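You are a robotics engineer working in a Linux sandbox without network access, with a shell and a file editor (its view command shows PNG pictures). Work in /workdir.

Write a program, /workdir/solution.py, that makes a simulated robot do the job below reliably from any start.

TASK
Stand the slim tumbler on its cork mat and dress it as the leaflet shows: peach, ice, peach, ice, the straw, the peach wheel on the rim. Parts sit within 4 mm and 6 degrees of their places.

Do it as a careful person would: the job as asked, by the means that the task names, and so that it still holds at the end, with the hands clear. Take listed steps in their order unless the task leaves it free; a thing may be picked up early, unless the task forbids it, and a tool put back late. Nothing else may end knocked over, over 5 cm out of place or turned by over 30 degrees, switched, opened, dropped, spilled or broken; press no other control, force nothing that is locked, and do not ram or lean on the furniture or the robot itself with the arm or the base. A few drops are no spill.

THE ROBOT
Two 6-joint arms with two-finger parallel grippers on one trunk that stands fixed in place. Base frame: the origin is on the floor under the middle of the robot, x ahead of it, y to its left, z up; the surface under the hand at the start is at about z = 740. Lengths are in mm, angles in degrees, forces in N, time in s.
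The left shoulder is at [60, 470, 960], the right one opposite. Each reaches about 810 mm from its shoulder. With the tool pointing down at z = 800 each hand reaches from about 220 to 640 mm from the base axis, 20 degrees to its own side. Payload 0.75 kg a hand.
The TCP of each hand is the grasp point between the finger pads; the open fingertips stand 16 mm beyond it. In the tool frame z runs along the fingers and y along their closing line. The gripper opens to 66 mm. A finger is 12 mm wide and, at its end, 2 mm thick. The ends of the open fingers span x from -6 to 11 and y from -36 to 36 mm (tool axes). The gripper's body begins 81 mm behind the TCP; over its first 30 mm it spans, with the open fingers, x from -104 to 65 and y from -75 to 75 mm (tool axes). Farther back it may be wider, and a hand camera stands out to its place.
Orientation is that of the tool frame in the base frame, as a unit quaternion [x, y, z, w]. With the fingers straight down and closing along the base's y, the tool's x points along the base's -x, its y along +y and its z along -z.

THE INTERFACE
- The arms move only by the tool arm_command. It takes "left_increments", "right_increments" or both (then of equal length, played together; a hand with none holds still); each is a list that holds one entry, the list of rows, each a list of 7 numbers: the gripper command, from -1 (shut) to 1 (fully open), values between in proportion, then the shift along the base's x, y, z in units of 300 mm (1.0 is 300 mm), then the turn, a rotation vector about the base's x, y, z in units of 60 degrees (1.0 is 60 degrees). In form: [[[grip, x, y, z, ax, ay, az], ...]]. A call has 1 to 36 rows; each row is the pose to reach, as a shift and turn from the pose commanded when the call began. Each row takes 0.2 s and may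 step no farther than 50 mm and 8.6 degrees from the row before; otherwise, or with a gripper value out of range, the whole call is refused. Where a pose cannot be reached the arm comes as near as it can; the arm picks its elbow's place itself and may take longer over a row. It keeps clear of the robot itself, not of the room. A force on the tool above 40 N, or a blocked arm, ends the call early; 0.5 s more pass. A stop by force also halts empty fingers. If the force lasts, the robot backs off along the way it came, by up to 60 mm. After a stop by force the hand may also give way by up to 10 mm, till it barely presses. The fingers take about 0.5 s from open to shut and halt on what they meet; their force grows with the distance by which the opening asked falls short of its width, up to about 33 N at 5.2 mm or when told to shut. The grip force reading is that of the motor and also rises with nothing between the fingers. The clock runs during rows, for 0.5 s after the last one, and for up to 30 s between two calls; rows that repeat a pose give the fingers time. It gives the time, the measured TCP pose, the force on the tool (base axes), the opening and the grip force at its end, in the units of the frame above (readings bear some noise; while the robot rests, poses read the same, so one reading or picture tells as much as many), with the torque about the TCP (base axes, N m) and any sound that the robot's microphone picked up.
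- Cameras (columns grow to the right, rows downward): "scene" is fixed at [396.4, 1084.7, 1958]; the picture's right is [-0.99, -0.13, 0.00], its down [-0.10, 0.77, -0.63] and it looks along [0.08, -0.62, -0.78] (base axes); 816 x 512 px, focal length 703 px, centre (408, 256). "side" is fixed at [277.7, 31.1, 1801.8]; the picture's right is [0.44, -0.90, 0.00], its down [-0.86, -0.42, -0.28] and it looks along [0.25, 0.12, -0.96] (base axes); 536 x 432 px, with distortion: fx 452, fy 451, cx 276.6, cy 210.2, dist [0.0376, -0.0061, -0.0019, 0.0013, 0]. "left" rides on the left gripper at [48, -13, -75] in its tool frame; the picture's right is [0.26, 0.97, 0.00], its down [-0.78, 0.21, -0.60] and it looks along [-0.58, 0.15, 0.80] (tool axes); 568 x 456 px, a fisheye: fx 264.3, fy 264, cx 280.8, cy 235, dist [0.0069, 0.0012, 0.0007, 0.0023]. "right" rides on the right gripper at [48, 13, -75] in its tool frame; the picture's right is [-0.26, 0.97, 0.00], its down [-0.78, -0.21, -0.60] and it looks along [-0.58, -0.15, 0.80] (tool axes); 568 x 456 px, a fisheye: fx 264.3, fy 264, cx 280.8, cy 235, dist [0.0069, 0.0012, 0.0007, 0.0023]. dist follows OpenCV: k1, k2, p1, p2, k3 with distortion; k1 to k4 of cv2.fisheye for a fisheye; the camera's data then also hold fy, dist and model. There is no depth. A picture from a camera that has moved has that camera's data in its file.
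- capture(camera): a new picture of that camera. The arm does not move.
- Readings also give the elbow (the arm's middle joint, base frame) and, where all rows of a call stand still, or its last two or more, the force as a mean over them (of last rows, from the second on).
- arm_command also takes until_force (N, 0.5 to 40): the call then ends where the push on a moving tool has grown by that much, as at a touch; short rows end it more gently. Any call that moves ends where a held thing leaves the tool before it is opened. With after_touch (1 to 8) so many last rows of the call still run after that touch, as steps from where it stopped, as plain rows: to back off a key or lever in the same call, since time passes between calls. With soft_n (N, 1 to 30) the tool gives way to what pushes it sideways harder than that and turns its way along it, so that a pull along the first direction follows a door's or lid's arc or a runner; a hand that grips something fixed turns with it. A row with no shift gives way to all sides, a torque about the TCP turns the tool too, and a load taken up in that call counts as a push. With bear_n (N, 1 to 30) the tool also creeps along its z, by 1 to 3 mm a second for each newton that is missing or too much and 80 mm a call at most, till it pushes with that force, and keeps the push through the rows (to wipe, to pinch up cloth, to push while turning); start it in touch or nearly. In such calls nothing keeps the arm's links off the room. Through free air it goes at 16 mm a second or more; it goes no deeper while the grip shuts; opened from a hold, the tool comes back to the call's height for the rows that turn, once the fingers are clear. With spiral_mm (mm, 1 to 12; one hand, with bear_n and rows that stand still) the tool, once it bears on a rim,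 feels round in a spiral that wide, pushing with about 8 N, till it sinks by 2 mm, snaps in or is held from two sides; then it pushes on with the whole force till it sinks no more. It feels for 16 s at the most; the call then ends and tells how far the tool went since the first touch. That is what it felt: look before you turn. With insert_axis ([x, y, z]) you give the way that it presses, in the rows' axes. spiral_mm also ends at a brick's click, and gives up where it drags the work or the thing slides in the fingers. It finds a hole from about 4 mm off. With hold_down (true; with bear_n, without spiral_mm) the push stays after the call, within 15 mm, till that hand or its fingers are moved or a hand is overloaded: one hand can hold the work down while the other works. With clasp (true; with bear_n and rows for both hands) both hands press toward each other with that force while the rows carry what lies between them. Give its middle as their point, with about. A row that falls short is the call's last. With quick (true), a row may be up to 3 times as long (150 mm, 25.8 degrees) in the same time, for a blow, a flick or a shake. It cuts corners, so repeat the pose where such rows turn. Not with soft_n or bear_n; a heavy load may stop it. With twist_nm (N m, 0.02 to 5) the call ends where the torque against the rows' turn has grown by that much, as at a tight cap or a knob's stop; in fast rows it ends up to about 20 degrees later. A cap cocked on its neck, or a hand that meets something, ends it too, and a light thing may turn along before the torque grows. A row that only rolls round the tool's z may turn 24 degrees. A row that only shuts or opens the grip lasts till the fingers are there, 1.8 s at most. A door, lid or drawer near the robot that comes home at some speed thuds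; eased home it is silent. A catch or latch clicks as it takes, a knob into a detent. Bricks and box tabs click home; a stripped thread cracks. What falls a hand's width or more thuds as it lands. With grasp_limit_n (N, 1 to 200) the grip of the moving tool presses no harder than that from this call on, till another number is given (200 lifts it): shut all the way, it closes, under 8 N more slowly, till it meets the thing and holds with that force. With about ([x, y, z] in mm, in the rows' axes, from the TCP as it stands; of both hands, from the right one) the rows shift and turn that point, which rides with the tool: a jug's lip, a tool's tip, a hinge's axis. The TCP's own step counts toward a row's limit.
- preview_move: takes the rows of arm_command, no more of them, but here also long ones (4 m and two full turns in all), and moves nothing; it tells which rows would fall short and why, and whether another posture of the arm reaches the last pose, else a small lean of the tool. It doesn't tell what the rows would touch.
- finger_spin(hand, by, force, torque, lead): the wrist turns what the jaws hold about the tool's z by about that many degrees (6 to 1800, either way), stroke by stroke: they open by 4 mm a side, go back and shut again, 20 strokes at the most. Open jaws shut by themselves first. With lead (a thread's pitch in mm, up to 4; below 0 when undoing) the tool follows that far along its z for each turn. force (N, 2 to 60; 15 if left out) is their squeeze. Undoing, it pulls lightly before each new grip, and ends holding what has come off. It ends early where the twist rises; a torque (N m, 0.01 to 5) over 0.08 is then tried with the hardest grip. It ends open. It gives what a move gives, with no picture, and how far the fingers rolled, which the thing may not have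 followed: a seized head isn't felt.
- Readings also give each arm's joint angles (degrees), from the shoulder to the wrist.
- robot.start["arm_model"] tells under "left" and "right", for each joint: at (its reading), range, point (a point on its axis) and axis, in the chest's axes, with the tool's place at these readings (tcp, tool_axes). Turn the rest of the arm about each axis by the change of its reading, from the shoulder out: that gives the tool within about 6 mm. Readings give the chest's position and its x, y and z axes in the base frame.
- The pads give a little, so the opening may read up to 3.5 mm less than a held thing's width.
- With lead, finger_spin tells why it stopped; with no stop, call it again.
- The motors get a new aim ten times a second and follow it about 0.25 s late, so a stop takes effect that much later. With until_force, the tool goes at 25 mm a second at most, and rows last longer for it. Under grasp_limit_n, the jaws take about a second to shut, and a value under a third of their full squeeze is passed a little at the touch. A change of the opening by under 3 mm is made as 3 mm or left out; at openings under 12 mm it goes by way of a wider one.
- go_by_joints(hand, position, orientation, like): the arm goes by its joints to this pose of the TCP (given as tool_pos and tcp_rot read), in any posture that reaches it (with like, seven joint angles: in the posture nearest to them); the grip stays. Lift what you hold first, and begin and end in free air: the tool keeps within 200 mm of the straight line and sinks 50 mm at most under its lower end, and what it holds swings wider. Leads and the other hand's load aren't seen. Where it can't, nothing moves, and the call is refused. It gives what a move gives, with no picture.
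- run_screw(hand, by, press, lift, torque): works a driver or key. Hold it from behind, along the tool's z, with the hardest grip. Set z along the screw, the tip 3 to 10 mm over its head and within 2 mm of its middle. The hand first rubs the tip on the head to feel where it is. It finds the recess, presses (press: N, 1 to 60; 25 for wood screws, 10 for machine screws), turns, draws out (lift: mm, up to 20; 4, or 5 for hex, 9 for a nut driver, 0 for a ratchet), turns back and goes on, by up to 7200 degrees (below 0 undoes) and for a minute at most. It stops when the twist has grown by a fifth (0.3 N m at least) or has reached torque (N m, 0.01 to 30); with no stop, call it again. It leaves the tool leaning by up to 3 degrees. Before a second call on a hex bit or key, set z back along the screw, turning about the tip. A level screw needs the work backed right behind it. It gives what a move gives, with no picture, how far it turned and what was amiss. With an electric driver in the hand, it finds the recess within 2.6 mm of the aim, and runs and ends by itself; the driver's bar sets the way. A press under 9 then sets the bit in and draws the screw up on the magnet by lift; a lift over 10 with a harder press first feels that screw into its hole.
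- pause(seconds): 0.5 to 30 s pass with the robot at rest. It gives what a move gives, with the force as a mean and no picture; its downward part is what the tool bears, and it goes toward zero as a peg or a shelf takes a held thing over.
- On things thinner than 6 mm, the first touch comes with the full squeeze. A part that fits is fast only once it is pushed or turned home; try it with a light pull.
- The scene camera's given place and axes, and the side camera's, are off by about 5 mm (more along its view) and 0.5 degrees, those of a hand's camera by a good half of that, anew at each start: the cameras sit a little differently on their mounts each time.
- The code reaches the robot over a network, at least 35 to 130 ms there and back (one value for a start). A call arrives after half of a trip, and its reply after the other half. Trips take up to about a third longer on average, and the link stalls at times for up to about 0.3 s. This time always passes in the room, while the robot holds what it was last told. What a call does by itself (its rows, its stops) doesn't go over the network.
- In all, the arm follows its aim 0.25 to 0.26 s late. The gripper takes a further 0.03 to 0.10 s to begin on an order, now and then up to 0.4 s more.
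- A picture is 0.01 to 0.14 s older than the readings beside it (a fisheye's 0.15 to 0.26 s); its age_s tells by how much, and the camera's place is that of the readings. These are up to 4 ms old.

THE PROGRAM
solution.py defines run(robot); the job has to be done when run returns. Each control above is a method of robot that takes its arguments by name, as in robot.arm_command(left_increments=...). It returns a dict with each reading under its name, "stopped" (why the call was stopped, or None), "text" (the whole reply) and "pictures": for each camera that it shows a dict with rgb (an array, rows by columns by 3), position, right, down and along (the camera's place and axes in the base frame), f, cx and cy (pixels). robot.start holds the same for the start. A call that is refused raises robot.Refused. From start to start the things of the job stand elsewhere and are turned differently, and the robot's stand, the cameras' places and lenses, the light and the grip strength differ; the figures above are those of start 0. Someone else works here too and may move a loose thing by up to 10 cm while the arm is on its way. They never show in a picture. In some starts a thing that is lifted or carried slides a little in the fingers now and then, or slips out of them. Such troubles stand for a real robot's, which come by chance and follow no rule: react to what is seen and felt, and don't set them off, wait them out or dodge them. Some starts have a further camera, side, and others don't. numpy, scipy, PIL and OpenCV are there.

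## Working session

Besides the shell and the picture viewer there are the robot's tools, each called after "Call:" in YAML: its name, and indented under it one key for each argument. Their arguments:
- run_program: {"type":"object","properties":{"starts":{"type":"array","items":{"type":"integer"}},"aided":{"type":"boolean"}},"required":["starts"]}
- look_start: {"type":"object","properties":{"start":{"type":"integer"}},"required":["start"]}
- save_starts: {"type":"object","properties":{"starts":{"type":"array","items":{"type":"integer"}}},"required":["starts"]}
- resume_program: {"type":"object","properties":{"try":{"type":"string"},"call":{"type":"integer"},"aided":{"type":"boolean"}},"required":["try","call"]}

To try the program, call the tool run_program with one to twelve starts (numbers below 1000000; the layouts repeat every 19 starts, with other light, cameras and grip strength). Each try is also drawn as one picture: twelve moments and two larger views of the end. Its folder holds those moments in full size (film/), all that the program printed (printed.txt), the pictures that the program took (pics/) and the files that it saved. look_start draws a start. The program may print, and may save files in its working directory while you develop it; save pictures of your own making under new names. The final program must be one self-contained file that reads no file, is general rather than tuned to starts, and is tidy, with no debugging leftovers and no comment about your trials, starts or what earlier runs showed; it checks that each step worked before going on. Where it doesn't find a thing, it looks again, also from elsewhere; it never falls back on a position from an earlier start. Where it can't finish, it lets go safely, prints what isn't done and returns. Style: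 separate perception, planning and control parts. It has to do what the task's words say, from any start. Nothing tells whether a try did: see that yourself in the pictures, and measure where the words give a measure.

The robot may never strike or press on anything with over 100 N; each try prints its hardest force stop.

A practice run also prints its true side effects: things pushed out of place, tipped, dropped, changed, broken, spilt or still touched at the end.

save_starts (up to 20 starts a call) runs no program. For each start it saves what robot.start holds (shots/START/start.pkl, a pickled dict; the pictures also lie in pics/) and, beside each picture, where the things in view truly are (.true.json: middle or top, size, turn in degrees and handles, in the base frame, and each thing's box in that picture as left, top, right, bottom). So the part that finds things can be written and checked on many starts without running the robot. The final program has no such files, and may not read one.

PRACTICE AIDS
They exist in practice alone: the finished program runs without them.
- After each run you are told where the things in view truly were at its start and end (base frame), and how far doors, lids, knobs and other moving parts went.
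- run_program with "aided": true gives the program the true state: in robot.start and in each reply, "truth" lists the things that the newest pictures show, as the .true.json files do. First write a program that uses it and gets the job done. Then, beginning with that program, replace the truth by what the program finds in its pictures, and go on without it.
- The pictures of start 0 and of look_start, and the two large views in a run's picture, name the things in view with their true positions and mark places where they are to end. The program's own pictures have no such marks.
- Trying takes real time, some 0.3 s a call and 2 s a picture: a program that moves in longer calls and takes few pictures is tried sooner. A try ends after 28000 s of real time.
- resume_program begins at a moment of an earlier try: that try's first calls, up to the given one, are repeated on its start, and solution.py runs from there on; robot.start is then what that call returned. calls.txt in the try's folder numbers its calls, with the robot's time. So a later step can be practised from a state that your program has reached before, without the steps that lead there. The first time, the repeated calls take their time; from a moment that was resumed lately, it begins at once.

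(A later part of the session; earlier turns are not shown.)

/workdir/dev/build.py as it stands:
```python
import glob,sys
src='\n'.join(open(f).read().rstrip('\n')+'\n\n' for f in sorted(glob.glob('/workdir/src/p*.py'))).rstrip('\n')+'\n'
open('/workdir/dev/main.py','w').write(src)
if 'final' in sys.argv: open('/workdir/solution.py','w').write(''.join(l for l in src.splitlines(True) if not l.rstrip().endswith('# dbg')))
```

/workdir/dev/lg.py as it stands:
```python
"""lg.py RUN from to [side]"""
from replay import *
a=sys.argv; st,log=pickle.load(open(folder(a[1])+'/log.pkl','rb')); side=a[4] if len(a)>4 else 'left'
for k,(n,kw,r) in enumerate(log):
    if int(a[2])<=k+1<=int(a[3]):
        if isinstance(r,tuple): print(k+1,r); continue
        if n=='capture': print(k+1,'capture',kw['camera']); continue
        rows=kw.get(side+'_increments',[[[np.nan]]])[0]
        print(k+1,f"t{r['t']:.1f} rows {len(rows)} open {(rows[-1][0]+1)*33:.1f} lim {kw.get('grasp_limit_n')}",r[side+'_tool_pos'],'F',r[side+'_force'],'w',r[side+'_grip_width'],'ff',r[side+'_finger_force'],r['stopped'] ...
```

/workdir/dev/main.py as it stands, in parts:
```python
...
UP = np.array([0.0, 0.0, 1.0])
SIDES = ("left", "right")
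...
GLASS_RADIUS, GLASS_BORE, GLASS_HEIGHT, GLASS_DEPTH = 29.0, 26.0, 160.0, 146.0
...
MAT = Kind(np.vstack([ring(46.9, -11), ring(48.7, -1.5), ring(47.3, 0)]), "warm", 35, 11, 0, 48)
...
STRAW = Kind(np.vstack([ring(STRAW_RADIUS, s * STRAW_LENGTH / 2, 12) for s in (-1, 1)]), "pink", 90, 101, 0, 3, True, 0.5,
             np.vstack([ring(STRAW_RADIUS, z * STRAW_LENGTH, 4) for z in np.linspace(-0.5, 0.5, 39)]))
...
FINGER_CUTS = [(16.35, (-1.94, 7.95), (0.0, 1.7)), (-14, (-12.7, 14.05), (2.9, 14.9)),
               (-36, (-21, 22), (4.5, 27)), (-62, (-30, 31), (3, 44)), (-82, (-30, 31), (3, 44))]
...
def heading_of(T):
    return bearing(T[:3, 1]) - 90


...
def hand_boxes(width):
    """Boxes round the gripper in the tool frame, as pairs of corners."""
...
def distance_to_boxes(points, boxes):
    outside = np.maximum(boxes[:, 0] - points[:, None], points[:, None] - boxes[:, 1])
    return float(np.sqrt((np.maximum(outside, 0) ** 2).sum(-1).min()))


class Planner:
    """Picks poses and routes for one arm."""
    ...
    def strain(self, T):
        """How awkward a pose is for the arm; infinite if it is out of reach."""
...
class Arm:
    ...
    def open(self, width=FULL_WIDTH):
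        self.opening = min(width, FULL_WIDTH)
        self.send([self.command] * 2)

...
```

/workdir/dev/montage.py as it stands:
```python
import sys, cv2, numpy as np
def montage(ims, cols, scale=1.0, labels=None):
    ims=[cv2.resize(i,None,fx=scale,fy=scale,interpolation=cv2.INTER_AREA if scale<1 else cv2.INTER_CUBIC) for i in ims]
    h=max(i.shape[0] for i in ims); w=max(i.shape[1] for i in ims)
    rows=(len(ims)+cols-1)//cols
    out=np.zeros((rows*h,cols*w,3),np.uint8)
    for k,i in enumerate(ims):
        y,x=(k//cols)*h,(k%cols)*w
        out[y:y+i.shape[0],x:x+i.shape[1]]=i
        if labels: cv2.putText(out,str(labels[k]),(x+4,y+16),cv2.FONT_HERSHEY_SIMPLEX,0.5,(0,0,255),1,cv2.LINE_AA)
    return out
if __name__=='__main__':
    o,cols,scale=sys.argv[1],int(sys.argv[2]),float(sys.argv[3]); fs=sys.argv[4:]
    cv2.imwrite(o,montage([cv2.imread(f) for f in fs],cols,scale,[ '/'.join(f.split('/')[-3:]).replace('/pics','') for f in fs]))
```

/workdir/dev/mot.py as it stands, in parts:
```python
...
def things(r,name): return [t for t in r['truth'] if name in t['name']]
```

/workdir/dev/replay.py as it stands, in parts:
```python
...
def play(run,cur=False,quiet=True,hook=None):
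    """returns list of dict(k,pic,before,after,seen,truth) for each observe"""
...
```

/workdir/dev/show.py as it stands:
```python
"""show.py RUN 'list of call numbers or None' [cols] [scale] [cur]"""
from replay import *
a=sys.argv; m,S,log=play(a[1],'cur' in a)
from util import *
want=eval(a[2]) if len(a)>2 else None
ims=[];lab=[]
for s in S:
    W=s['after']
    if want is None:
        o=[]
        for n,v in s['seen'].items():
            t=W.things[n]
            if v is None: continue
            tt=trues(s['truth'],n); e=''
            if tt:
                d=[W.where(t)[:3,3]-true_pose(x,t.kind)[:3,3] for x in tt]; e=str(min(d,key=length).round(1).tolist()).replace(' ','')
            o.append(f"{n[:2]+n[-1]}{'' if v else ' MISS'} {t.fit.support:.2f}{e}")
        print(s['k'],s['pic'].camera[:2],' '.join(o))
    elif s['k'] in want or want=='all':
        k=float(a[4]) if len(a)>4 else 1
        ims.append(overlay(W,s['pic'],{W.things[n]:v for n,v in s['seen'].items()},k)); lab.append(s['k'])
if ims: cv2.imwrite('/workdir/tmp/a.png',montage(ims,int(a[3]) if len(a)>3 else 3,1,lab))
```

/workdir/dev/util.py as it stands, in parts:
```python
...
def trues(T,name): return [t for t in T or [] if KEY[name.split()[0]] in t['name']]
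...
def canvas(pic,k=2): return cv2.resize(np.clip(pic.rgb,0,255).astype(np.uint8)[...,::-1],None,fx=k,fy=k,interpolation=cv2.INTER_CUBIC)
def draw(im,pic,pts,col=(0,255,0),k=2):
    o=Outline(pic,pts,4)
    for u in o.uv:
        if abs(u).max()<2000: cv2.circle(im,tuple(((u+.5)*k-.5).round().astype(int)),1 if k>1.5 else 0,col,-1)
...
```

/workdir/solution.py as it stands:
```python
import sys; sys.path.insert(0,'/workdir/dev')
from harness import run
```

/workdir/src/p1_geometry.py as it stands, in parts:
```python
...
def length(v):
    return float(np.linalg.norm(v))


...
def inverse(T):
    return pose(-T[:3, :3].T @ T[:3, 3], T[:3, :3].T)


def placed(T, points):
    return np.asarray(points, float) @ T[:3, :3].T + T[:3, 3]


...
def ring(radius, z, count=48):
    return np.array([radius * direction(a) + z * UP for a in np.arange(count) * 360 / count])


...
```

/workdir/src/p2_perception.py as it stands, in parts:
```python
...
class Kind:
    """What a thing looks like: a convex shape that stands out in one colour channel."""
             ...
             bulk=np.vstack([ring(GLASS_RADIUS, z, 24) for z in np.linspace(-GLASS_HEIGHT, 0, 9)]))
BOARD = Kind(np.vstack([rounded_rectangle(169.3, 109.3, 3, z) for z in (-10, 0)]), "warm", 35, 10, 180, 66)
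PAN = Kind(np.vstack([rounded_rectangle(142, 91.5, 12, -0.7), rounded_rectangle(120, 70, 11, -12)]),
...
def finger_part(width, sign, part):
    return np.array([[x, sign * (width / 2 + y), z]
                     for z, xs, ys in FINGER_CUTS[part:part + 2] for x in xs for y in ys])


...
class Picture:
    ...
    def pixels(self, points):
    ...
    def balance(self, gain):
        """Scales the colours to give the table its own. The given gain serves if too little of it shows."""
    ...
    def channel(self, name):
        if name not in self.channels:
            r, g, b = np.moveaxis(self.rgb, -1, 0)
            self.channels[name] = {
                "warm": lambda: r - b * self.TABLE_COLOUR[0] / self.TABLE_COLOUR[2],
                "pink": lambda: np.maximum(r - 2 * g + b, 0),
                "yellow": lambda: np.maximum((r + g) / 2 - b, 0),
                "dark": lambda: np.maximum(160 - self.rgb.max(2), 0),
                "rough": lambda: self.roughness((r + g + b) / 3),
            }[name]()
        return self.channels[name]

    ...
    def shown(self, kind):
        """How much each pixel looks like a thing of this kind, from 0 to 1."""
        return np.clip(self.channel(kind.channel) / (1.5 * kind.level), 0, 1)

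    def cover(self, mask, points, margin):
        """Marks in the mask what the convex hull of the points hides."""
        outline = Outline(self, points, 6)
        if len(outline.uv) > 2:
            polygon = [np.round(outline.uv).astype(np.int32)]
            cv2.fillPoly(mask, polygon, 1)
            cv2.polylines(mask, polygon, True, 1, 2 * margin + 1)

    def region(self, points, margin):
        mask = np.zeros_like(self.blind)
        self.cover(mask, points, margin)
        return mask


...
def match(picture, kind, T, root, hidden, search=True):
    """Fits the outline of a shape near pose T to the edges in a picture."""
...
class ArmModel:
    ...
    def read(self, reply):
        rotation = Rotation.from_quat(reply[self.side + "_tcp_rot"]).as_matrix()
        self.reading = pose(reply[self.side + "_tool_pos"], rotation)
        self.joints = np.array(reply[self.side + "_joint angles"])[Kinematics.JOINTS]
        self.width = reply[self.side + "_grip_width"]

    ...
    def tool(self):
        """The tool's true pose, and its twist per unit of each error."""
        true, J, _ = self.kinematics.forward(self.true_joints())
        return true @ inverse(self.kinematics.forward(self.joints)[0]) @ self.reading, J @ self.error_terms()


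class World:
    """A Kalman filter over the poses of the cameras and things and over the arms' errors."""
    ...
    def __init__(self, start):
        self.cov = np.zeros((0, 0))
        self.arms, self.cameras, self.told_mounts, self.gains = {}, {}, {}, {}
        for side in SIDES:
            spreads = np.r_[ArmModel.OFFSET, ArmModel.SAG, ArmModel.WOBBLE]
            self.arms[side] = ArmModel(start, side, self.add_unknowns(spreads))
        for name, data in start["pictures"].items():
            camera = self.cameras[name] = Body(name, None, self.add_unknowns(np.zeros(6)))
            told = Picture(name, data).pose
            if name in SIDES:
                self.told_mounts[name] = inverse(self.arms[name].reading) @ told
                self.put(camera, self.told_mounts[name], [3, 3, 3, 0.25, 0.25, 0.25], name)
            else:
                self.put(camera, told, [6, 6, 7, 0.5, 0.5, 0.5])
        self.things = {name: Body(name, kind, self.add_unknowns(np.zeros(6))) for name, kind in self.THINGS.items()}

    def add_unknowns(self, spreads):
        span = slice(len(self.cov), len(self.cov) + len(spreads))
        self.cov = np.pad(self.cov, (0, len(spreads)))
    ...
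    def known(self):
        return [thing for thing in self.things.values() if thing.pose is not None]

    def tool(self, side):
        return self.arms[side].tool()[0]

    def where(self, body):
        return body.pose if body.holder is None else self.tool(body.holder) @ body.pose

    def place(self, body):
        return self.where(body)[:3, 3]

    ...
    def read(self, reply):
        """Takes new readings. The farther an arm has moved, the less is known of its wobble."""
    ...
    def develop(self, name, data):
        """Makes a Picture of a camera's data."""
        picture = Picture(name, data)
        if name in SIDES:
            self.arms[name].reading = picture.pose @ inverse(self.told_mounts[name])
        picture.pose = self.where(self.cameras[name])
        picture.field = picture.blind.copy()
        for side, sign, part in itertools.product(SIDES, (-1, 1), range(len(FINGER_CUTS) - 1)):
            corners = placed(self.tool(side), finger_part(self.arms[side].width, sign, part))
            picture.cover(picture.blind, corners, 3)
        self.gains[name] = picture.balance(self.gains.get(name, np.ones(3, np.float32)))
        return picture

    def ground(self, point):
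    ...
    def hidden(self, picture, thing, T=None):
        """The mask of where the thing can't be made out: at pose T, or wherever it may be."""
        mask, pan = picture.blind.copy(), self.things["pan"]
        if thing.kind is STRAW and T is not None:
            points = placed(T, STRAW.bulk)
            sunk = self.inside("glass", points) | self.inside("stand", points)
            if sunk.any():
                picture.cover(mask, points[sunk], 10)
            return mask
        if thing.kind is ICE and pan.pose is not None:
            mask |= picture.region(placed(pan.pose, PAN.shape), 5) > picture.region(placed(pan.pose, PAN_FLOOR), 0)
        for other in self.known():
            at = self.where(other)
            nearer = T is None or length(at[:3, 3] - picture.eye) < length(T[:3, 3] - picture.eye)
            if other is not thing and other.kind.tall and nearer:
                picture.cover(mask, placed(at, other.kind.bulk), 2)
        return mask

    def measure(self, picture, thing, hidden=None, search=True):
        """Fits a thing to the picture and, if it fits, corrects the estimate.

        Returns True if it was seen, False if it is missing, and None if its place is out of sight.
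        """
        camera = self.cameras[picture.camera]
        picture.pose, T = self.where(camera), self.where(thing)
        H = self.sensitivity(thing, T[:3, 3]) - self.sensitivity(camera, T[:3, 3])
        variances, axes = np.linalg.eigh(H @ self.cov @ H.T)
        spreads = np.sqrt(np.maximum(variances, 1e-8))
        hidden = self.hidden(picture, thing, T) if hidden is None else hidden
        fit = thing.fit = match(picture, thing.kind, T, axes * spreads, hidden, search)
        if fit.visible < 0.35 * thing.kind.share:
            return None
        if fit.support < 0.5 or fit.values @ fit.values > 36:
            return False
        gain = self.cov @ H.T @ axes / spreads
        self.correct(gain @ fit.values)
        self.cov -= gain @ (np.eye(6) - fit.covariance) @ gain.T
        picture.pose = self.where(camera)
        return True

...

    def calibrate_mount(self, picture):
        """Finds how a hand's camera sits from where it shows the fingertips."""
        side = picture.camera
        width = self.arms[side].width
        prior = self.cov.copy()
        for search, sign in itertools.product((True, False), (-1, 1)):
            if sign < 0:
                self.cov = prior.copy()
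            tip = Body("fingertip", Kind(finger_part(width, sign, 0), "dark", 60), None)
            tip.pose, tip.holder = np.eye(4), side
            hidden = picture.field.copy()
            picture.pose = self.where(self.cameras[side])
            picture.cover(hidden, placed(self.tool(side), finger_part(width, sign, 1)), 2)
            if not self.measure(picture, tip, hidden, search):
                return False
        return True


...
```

View /workdir/tmp/a.png

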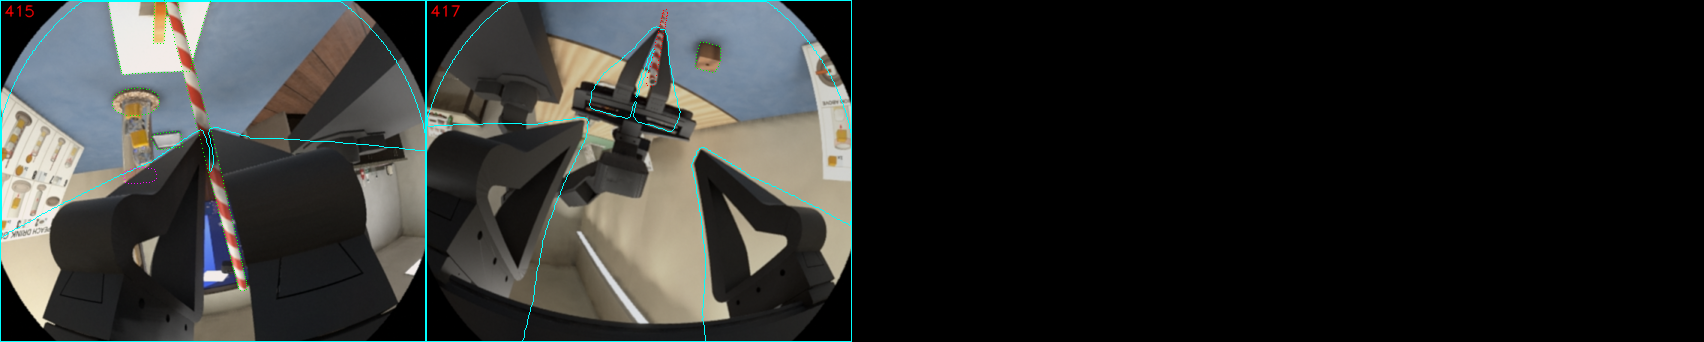

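```bash
cd /workdir/dev && python show.py 21/4 None | head -22 | sed -E 's/ (bod|pan|std|pe1|pe2|whl|ic1|ic2)( MISS)? [0-9.]+(\[[^]]*\])?//g'; python lg.py 21/4 15 36 | cut -c1-110; python - <<'EOF'
from replay import *
def hook(m,r):
    o=m.Planner.choose
    def ch(s,options,width,ignore=(),rise=60.):
        try: return o(s,options,width,ignore,rise)
        except m.Trouble:
            W=s.world; print({t.name:W.place(t).round().tolist() for t in W.known()}, [t.name for t in ignore])
            for op in options[:16]:
                T=op[1]; gaps={t.name:round(m.distance_to_boxes(m.placed(m.inverse(T)@W.where(t),t.kind.bulk),m.hand_boxes(width)),1) for t in W.known()}
                print(round(op[0],1),round(m.heading_of(T)),s.strain(T),{k:v for k,v in gaps.items() if v<8})
            raise End
    m.Planner.choose=ch
play('21/2',hook=hook)
EOF
```

```text
0 sc 
0 si mat 1.00[3.0,-8.2,-0.1] gls 1.00[3.4,-7.6,-0.0]
3 le mat 1.00[1.6,-8.3,-0.1] gls 0.91[1.7,-6.8,0.2]
5 le gls 0.95[4.4,-2.0,0.2]
7 le gls 0.94[5.7,-2.9,0.3]
9 le gls 0.94[4.8,-2.6,0.2]
12 le gls 0.88[3.7,-1.0,0.2]
16 le gls 0.90[4.2,-0.6,-0.3]
18 le mat 1.00[3.0,-1.6,-0.1] gls 0.97[4.5,-1.0,0.1]
23 le mat 1.00[2.7,-1.5,-0.1] gls 0.96[4.9,-1.3,-0.9]
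28 le mat 1.00[2.8,-1.4,-0.1] gls 0.97[5.8,-1.8,-0.2]
34 le mat 0.99[4.1,-1.9,-0.1] gls 0.95[5.7,-1.9,-1.1]
36 le mat 1.00[4.6,-2.0,-0.1] gls 0.82[5.3,-1.8,-0.9]
38 le mat 1.00[4.6,-2.1,-0.0] gls 0.99[5.1,-1.7,-0.8]
40 le mat 1.00[4.5,-2.0,0.0] gls 0.87[5.0,-1.7,-0.7]
44 le mat 1.00[4.3,-2.0,0.0] gls 0.82[4.9,-1.6,-0.7]
48 le mat 1.00[4.1,-2.0,0.0] gls 0.94[4.8,-1.7,-0.7]
53 le mat 1.00[7.7,-2.8,0.0] gls 0.98[6.6,-1.7,-1.3]
55 le mat 1.00[7.4,-2.6,0.1] gls 0.99[7.4,-2.2,-0.5]
63 le mat 1.00[7.2,-2.6,0.1] gls 0.97[7.7,-2.2,-1.2]
69 le mat 1.00[7.0,-2.6,0.1] gls 0.95[7.6,-2.4,-2.1]
76 le mat 0.99[6.8,-2.8,0.1] gls 0.99[7.3,-2.4,-2.8]
15 t23.0 rows 5 open 0.0 lim None [678.2, 385.3, 896.5] F [4.6, -0.3, -10.3] w 57.4 ff 23.5 
16 capture left
17 t26.9 rows 16 open 0.0 lim None [575.4, 237.9, 915.6] F [14.7, -7.3, -5.9] w 57.4 ff 23.5 
18 capture left
19 t28.4 rows 4 open 0.0 lim None [569.2, 239.9, 903.0] F [3.5, -2.4, -0.1] w 57.4 ff 23.8 
20 t29.4 rows 2 open 0.0 lim None [571.4, 241.9, 903.7] F [-7.4, 2.9, -2.7] w 57.4 ff 23.4 
21 t30.3 rows 2 open 0.0 lim None [570.9, 241.7, 903.4] F [-3.9, 1.0, -0.4] w 57.4 ff 23.5 
22 t31.3 rows 2 open 0.0 lim None [570.5, 241.4, 900.6] F [-6.7, 3.0, -1.7] w 57.4 ff 23.6 
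23 capture left
24 t32.5 rows 3 open 0.0 lim None [568.6, 240.3, 896.4] F [-10.7, 5.4, -2.3] w 57.4 ff 23.0 
25 t33.5 rows 2 open 0.0 lim None [569.9, 239.4, 897.2] F [-1.2, 1.0, -3.0] w 57.4 ff 23.7 
26 t34.4 rows 2 open 0.0 lim None [572.6, 239.5, 898.5] F [11.8, -5.8, -4.2] w 57.4 ff 23.5 
27 t35.4 rows 2 open 0.0 lim None [570.4, 241.1, 896.6] F [10.9, -5.1, -6.4] w 57.4 ff 23.5 
28 capture left
29 t36.7 rows 3 open 0.0 lim None [568.5, 240.3, 896.3] F [5.3, -2.3, -7.4] w 57.4 ff 23.5 
30 t37.6 rows 2 open 0.0 lim None [570.6, 240.8, 897.2] F [7.1, -4.8, -5.1] w 57.4 ff 23.4 
31 t39.2 rows 5 open 0.0 lim None [571.0, 240.8, 893.9] F [-1.0, -0.7, 1.6] w 57.4 ff 23.3 
32 t40.7 rows 5 open 0.0 lim None [570.8, 240.9, 888.7] F [0.8, 0.1, 4.8] w 57.4 ff 23.4 
33 t41.9 rows 2 open 66.0 lim None [569.8, 242.1, 886.7] F [-9.0, 4.6, 1.3] w 66.0 ff 0.0 
34 capture left
35 t44.0 rows 7 open 66.0 lim None [569.8, 240.8, 946.6] F [8.3, -3.5, -3.2] w 66.0 ff 0.1 
36 capture left
{'mat': [556.0, 239.0, 752.0], 'glass': [554.0, 239.0, 906.0], 'board': [433.0, 21.0, 749.0], 'pan': [567.0, 477.0, 750.0], 'stand': [633.0, -131.0, 765.0], 'peach 1': [456.0, 9.0, 764.0], 'peach 2': [458.0, 76.0, 764.0], 'wheel': [394.0, -11.0, 785.0]} ['peach 1']
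13.9 35 inf {}
13.9 -235 inf {'wheel': 0.0}
13.9 -145 inf {}
13.9 -55 inf {'wheel': 0.0}
6.6 35 inf {}
6.6 -235 inf {'wheel': 0.0}
6.6 -145 inf {}
6.6 -55 inf {'wheel': 0.0}
2.0 35 inf {}
2.0 -235 inf {'wheel': 0.0}
2.0 -145 inf {}
2.0 -55 3.161473399139112 {'wheel': 0.0}
0.0 35 inf {'wheel': 4.1}
0.0 -235 inf {'wheel': 2.6}
0.0 -145 inf {}
0.0 -55 0.0 {'wheel': 0.0}
```

```bash
cd /workdir/dev && cat > t9.py <<'EOF'
from replay import *
from util import *
m,S,log=play(sys.argv[1]); ks=eval(sys.argv[2])
ims=[];im2=[]
for s in S:
    if s['k'] in ks:
        W=s['after']; pic=s['pic']; G=W.where(W.things['glass']); u=pic.pixels(W.place(W.things['mat'])).round().astype(int)
        im=canvas(pic,3); draw(im,pic,placed(G,np.vstack([ring(29,-160),ring(29,-100)])),(0,255,0),3)
        y0=max(u[1]-60,0); sl=np.s_[y0*3:(y0+125)*3,(u[0]-65)*3:(u[0]+65)*3]
        ims.append(im[sl]); ch=(pic.shown(MAT)*255).astype(np.uint8); im2.append(cv2.resize(np.repeat(ch[...,None],3,2),None,fx=3,fy=3)[sl])
cv2.imwrite('/workdir/tmp/a.png',montage(ims+im2,len(ims),1))
EOF
python t9.py 21/4 "[23,28,34,36]"
```

```text
(no output)
```

View /workdir/tmp/a.png

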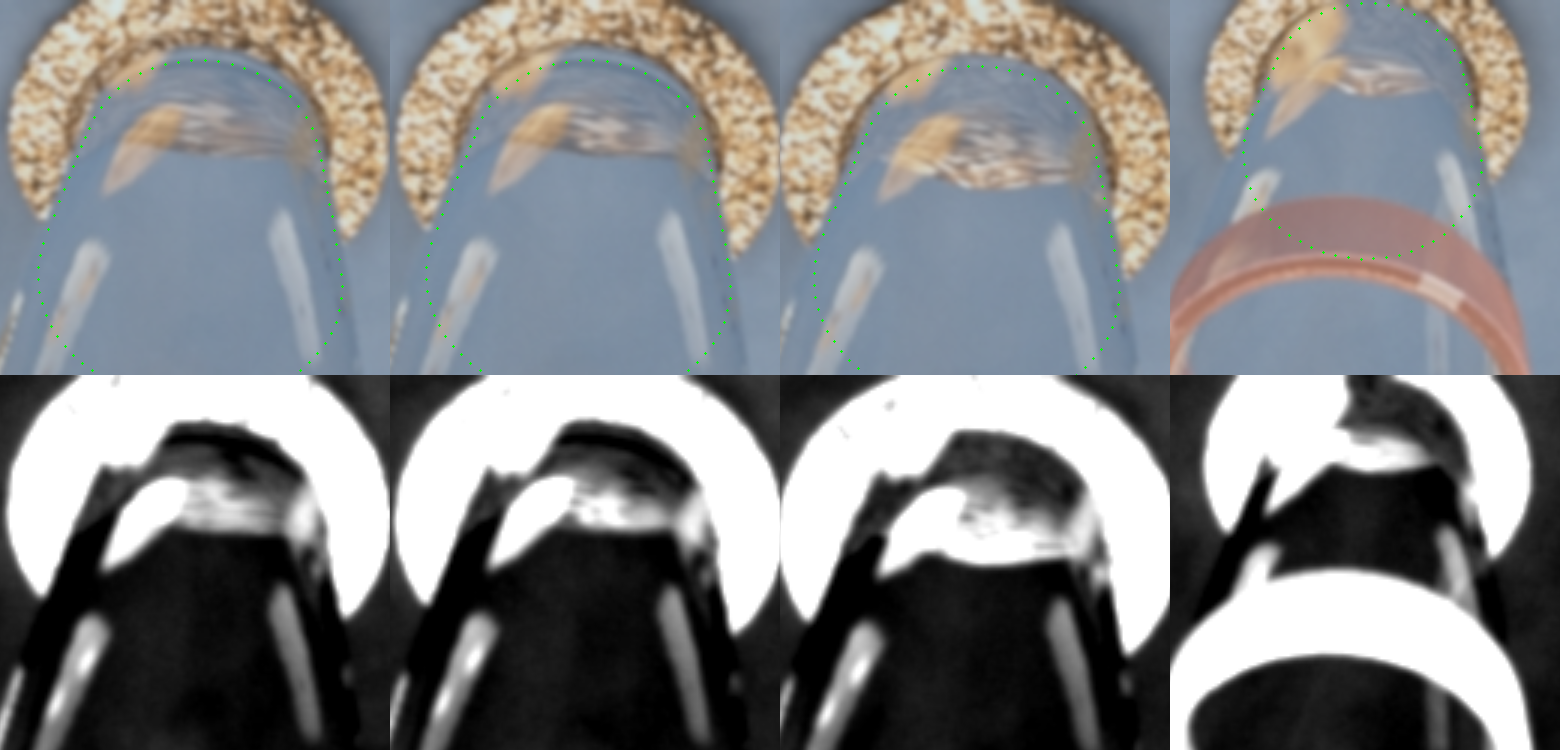

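```bash
cd /workdir && cat > dev/ed.py <<'EOF'
p1,p2,p3,p4,p5,p6=[f'/workdir/src/{x}.py' for x in 'p1_geometry p2_perception p3_eyes p4_planning p5_control p6_job'.split()]
def sub(f,a,b,n=1):
    s=open(f).read(); assert s.count(a)>=1,(f,a); assert n==0 or s.count(a)==1,('ambiguous',a); open(f,'w').write(s.replace(a,b))
def between(f,a,b,new):
    s=open(f).read(); i=s.index(a); j=s.index(b,i) if b else len(s); open(f,'w').write(s[:i]+new+s[j:])
EOF
cd dev && python - <<'EOF'
from ed import *
sub(p2,'''BOARD = Kind(''','''FOOT = Kind(np.vstack([ring(GLASS_RADIUS, z - GLASS_HEIGHT) for z in (0, 35)]), "cool", 35)    # of the glass, against the mat
BOARD = Kind(''')
sub(p2,'''                "pink": lambda''','''                "cool": lambda: np.clip(55 - self.channel("warm"), 0, 55),
                "pink": lambda''')
sub(p2,'''        for side, sign, part in itertools.product(SIDES, (-1, 1), range(len(FINGER_CUTS) - 1)):
            corners = placed(self.tool(side), finger_part(self.arms[side].width, sign, part))
            picture.cover(picture.blind, corners, 3)
        self.gains[name] = picture.balance(self.gains.get(name, np.ones(3, np.float32)))
        return picture
''','''        if name in SIDES:
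            self.cover_fingers(picture, picture.blind, name)
        self.gains[name] = picture.balance(self.gains.get(name, np.ones(3, np.float32)))
        return picture

    def cover_fingers(self, picture, mask, side):
        for sign, part in itertools.product((-1, 1), range(len(FINGER_CUTS) - 1)):
            picture.cover(mask, placed(self.tool(side), finger_part(self.arms[side].width, sign, part)), 3)
''')
sub(p2,'''        if thing.kind is STRAW and T is not None:''','''        for side in set(SIDES) - {picture.camera, thing.holder}:
            self.cover_fingers(picture, mask, side)
        if thing.kind is STRAW and T is not None:''')
sub(p2,'''    def measure(self, picture, thing, hidden=None, search=True):
        """Fits a thing to the picture and, if it fits, corrects the estimate.
''','''    def measure(self, picture, thing, hidden=None, search=True, part=None):
        """Fits a thing, or a part of it, to the picture and, if it fits, corrects the estimate.
''')
sub(p2,"match(picture, thing.kind, T, axes * spreads, hidden, search)","match(picture, part or thing.kind, T, axes * spreads, hidden, search)")
sub(p2,'''    def calibrate_mount(self''','''    def measure_foot(self, picture):
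        """Measures the glass by where its foot hides the mat."""
        glass, mat = self.things["glass"], self.things["mat"]
        on_mat = cv2.erode(picture.region(placed(mat.pose, MAT.shape), 0), np.ones((9, 9)))
        core = picture.region(placed(self.where(glass), np.vstack([ring(25, 22 - GLASS_HEIGHT), ring(25, 0)])), 0)
        return self.measure(picture, glass, picture.blind | 1 - on_mat | core, part=FOOT)

    def calibrate_mount(self''')
EOF
python build.py; cat > t10.py <<'EOF'
from replay import *
from util import *
for run in sys.argv[1:]:
  m,S,log=play(run)
  for s in S:
    W0=s['after']; g=W0.things['glass']; mat=W0.things['mat']
    if g.pose is None or mat.pose is None or s['pic'].camera!='left' or not s['seen'].get('mat') or length((W0.place(g)-W0.place(mat))[:2])>20 or s['k']>80: continue
    W=copy.deepcopy(W0,{id(t.kind):t.kind for t in W0.things.values()}); W.__class__=M.World
    for t in W.things.values(): t.kind=M.World.THINGS[t.name]
    pic=s['pic']; pic.__class__=M.Picture; g=W.things['glass']; mat=W.things['mat']
    tg,tm=trues(s['truth'],'glass')[0],trues(s['truth'],'mat')[0]; tr=np.subtract(tg['centre'],tm['centre'])[:2]
    rel=lambda z:(placed(W.where(g),z*UP)-W.place(mat))[:2].round(1)
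    b=rel(-80),rel(-160); ok=W.measure_foot(pic)
    print(run,s['k'],g.holder,'true',tr,'t',tg['tilt'],'mid',b[0],'>',rel(-80),'base',b[1],'>',rel(-160),ok,round(g.fit.visible,2),round(g.fit.support,2))
EOF
python t10.py 21/4 21/2 12 11
```

```text
21/4 18 left true [ 3. -3.] t 0 mid [ 5.2 -2.6] > [ 4.4 -2.4] base [ 5.8 -2.8] > [ 4.5 -2.4] True 0.47 0.84
21/4 23 left true [-2.  1.] t 1 mid [0.9 1.2] > [-0.4  1.5] base [1.6 1.1] > [-0.7  1.7] True 0.57 0.81
21/4 28 left true [-3.  1.] t 1 mid [0.1 0.7] > [-1.2  1. ] base [0.1 0.9] > [-2.3  1.3] True 0.62 0.75
21/4 34 None true [-4.  1.] t 0 mid [-0.7  0.6] > [-1.5  0.8] base [1.  0.2] > [-0.3  0.4] True 0.63 0.76
21/4 36 None true [-4.  1.] t 0 mid [-2.2  1. ] > [-2.2  1. ] base [-1.1  0.7] > [-1.2  0.7] True 0.55 0.54
21/4 38 None true [-4.  1.] t 0 mid [-2.4  1.1] > [-2.6  1.2] base [-1.4  0.8] > [-1.7  1. ] True 0.58 0.56
21/4 40 None true [-4.  1.] t 0 mid [-2.8  1.2] > [-2.8  1.2] base [-2.1  1. ] > [-2.1  1.1] True 0.58 0.55
21/4 44 None true [-4.  1.] t 0 mid [-3.3  1.3] > [-3.   1.2] base [-3.2  1.3] > [-2.6  1. ] True 0.59 0.59
21/4 48 None true [-4.  1.] t 0 mid [-2.7  1.2] > [-2.6  1.1] base [-2.1  1.1] > [-1.9  0.9] True 0.59 0.67
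21/4 53 left true [-4.  1.] t 1 mid [-4.  2.] > [-5.1  2. ] base [-3.   1.8] > [-5.   1.9] True 0.61 0.64
21/4 55 left true [ 1. -1.] t 1 mid [ 2.  -0.8] > [ 0.9 -0.7] base [ 3. -1.] > [ 0.9 -0.8] True 0.51 0.7
21/4 63 left true [0. 0.] t 2 mid [0.9 0.6] > [-0.2  0.8] base [1.4 0.8] > [-0.7  1.1] True 0.61 0.62
21/4 69 left true [0. 1.] t 2 mid [0.6 1.5] > [-0.6  1.6] base [0.7 1.9] > [-1.6  2.1] True 0.61 0.62
21/4 76 None true [-4.  1.] t 0 mid [-2.   0.6] > [-2.7  0.9] base [-0.3 -0.2] > [-1.5  0.3] True 0.6 0.6
21/4 78 None true [-4.  1.] t 0 mid [-2.6  0.6] > [-2.6  1.1] base [-1.5 -0.1] > [-1.6  0.9] True 0.58 0.54
21/4 80 None true [-4.  1.] t 0 mid [-2.5  0.7] > [-2.5  1.1] base [-1.5  0. ] > [-1.6  0.8] True 0.57 0.55
21/2 17 left true [1. 2.] t 1 mid [1.1 0.5] > [0.9 0.6] base [ 1.6 -0.4] > [ 1.2 -0.2] True 0.56 0.68
21/2 19 left true [0. 2.] t 1 mid [0.4 0.6] > [-0.   0.9] base [0.7 0.5] > [0.  1.1] True 0.58 0.69
21/2 25 left true [1. 1.] t 1 mid [ 1.1 -0.4] > [ 0.7 -0.1] base [ 1.6 -0.5] > [ 0.9 -0. ] True 0.6 0.67
21/2 35 None true [-1.  0.] t 0 mid [-1.5 -0.9] > [-1.5 -0.6] base [-0.2 -1.2] > [-0.1 -0.7] True 0.58 0.62
21/2 37 None true [-1.  0.] t 0 mid [-1.7 -0.7] > [-1.6 -0.7] base [-0.7 -0.8] > [-0.5 -0.9] True 0.58 0.57
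21/2 39 None true [-1.  0.] t 0 mid [-1.4 -0.7] > [-1.4 -0.7] base [-0.6 -0.8] > [-0.6 -0.8] False 0.55 0.41
12 25 left true [-2.  0.] t 2 mid [ 0.2 -0.4] > [-0.6 -0.5] base [ 0.1 -1. ] > [-1.4 -1.3] True 0.55 0.64
12 31 left true [-4.  0.] t 2 mid [-1.1 -0.3] > [-2.  -0.3] base [-1.3 -0.8] > [-3.1 -0.9] True 0.6 0.6
12 37 left true [-2. -1.] t 2 mid [ 0.9 -1.3] > [ 0.  -1.3] base [ 0.8 -1.5] > [-0.8 -1.6] True 0.59 0.61
12 44 None true [-1. -1.] t 0 mid [ 1.  -0.7] > [ 0.6 -1.1] base [ 2.4 -0.5] > [ 1.8 -1.4] True 0.59 0.6
12 46 None true [-1. -1.] t 0 mid [ 0.5 -0.7] > [ 0.4 -1. ] base [ 1.5 -0.5] > [ 1.1 -0.9] True 0.57 0.56
12 48 None true [-1. -1.] t 0 mid [ 0.4 -0.8] > [ 0.4 -0.8] base [ 1.5 -0.5] > [ 1.5 -0.5] False 0.53 0.14
12 67 None true [-1. -1.] t 0 mid [-0.  -0.7] > [-0.2 -0.9] base [ 1.1 -0.5] > [ 0.7 -0.8] True 0.56 0.74
12 73 None true [-1. -1.] t 0 mid [-0.2 -0.7] > [-0.2 -1. ] base [ 0.8 -0.5] > [ 0.8 -1.1] True 0.58 0.65
12 79 None true [-1. -1.] t 0 mid [-0.3 -0.8] > [-0.3 -0.9] base [ 0.7 -0.7] > [ 0.6 -1. ] True 0.58 0.59Traceback (most recent call last):
  File "/workdir/dev/t10.py", line 7, in <module>
    if g.pose is None or mat.pose is None or s['pic'].camera!='left' or not s['seen'].get('mat') or length((W0.place(g)-W0.place(mat))[:2])>20 or s['k']>80: continue
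                                                                                                            ^^^^^^^^
AttributeError: 'World' object has no attribute 'place'
```

```bash
cd /workdir && wc -l src/*.py && cat src/p1_geometry.py
```

```text
  159 src/p1_geometry.py
  575 src/p2_perception.py
   84 src/p3_eyes.py
  192 src/p4_planning.py
  105 src/p5_control.py
  410 src/p6_job.py
 1525 total
"""Dresses the peach drink glass: tumbler on its mat, peach, ice, peach, ice, straw, wheel.

Perception fits the outlines of the things to the pictures. One Kalman filter holds their
poses together with the errors of the cameras and of the arms' readings. Planning picks
hand poses that are in reach and clear of the things. Control drives the soft arms to
such poses. The job runs the steps, checks each one and repeats what went wrong.

Lengths are in mm and angles in degrees. A pose is a 4x4 matrix. A twist is a small shift
and a small turn about the pose's own origin.
"""
import itertools
from collections import defaultdict
from dataclasses import dataclass, replace

import cv2
import numpy as np
from scipy.ndimage import map_coordinates
from scipy.spatial.transform import Rotation

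# ======================================================================================
# Geometry
# ======================================================================================

TABLE = 740.0
UP = np.array([0.0, 0.0, 1.0])
SIDES = ("left", "right")


def unit(v):
    v = np.asarray(v, float)
    return v / np.maximum(np.linalg.norm(v, axis=-1, keepdims=True), 1e-12)


def length(v):
    return float(np.linalg.norm(v))


def wrapped(angle, period=360.0):
    return (angle + period / 2) % period - period / 2


def bearing(v):
    return float(np.degrees(np.arctan2(v[1], v[0])))


def direction(heading):
    return np.array([np.cos(np.radians(heading)), np.sin(np.radians(heading)), 0.0])


def angle_between(a, b):
    return float(np.degrees(np.arccos(np.clip(unit(a) @ unit(b), -1, 1))))


def turn(vector):
    return cv2.Rodrigues(np.radians(np.asarray(vector, float)))[0]


def turn_onto(a, b):
    """The smallest rotation that brings direction a onto direction b."""
    return turn(unit(np.cross(a, b)) * angle_between(a, b))


def from_axes(axes):
    u, _, vt = np.linalg.svd(np.array(axes, float).T)
    return u @ vt


def pose(position=(0, 0, 0), rotation=np.eye(3)):
    T = np.eye(4)
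    T[:3, :3], T[:3, 3] = rotation, position
    return T


def inverse(T):
    return pose(-T[:3, :3].T @ T[:3, 3], T[:3, :3].T)


def placed(T, points):
    return np.asarray(points, float) @ T[:3, :3].T + T[:3, 3]


def shifted(T, shift):
    return pose(T[:3, 3] + shift, T[:3, :3])


def swung(T, pivot, vector):
    R = turn(vector)
    return pose(pivot - R @ pivot, R) @ T


def nudged(T, twist):
    return pose(T[:3, 3] + twist[:3], turn(twist[3:]) @ T[:3, :3])


def twist_between(A, B):
    spin = Rotation.from_matrix(B[:3, :3] @ A[:3, :3].T).as_rotvec(degrees=True)
    return np.r_[B[:3, 3] - A[:3, 3], spin]


def twists_at(offset, twists):
    """Twists (as columns) of a rigid body, told about a point that lies offset away."""
    swing = np.cross(np.radians(twists[3:].T), offset).T
    return np.vstack([twists[:3] + swing, twists[3:]])


def ring(radius, z, count=48):
    return np.array([radius * direction(a) + z * UP for a in np.arange(count) * 360 / count])


def rounded_rectangle(a, b, radius, z):
    corners = [(1, 1), (-1, 1), (-1, -1), (1, -1)]
    return np.array([[sx * (a / 2 - radius), sy * (b / 2 - radius), z] + radius * direction(90 * k + s)
                     for k, (sx, sy) in enumerate(corners) for s in np.linspace(0, 90, 5)])


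def rounded_cube(side, radius):
    layers = []
    for sign, slope in itertools.product((-1, 1), np.radians([0, 30, 60, 90])):
        inset = radius * (1 - np.cos(slope))
        z = sign * (side / 2 - radius * (1 - np.sin(slope)))
        layers.append(rounded_rectangle(side - 2 * inset, side - 2 * inset, radius - inset, z))
    return np.vstack(layers)


class Kinematics:
    """One arm's six joints, from the model that the robot gives."""
    JOINTS = [0, 1, 3, 4, 5, 6]

    def __init__(self, start, side):
        model, chest = start["arm_model"][side], np.array(start["chest position"])
        self.rest = np.array(model["at"])[self.JOINTS]
        self.limits = np.array(model["range"])[self.JOINTS]
        self.points = np.array(model["point"])[self.JOINTS] + chest
        self.axes = unit(np.array(model["axis"])[self.JOINTS])
        self.rest_pose = pose(np.array(model["tcp"]) + chest, from_axes(model["tool_axes"]))
        self.shoulder = self.points[1]

    def forward(self, joints):
        """The tool's pose, its twist per degree of each joint, and the joints' places."""
        T, axes, points = np.eye(4), [], []
        for axis, point, angle in zip(self.axes, self.points, joints - self.rest):
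            axes.append(T[:3, :3] @ axis)
            points.append(placed(T, point))
            R = turn(axis * angle)
            T = T @ pose(point - R @ point, R)
        T, axes, points = T @ self.rest_pose, np.array(axes), np.array(points)
        return T, np.vstack([np.radians(np.cross(axes, T[:3, 3] - points)).T, axes.T]), points

    def solve(self, goal, joints):
        """The joints nearest to the given ones that bring the tool to the goal."""
        joints = np.array(joints, float)
        for _ in range(40):
            T, J, _ = self.forward(joints)
            step = np.linalg.solve(J.T @ J + 1e-4 * np.eye(6), J.T @ twist_between(T, goal))
            joints += step * min(1.0, 15 / max(abs(step).max(), 1e-9))
            if abs(step).max() < 1e-3:
                break
        return joints
```

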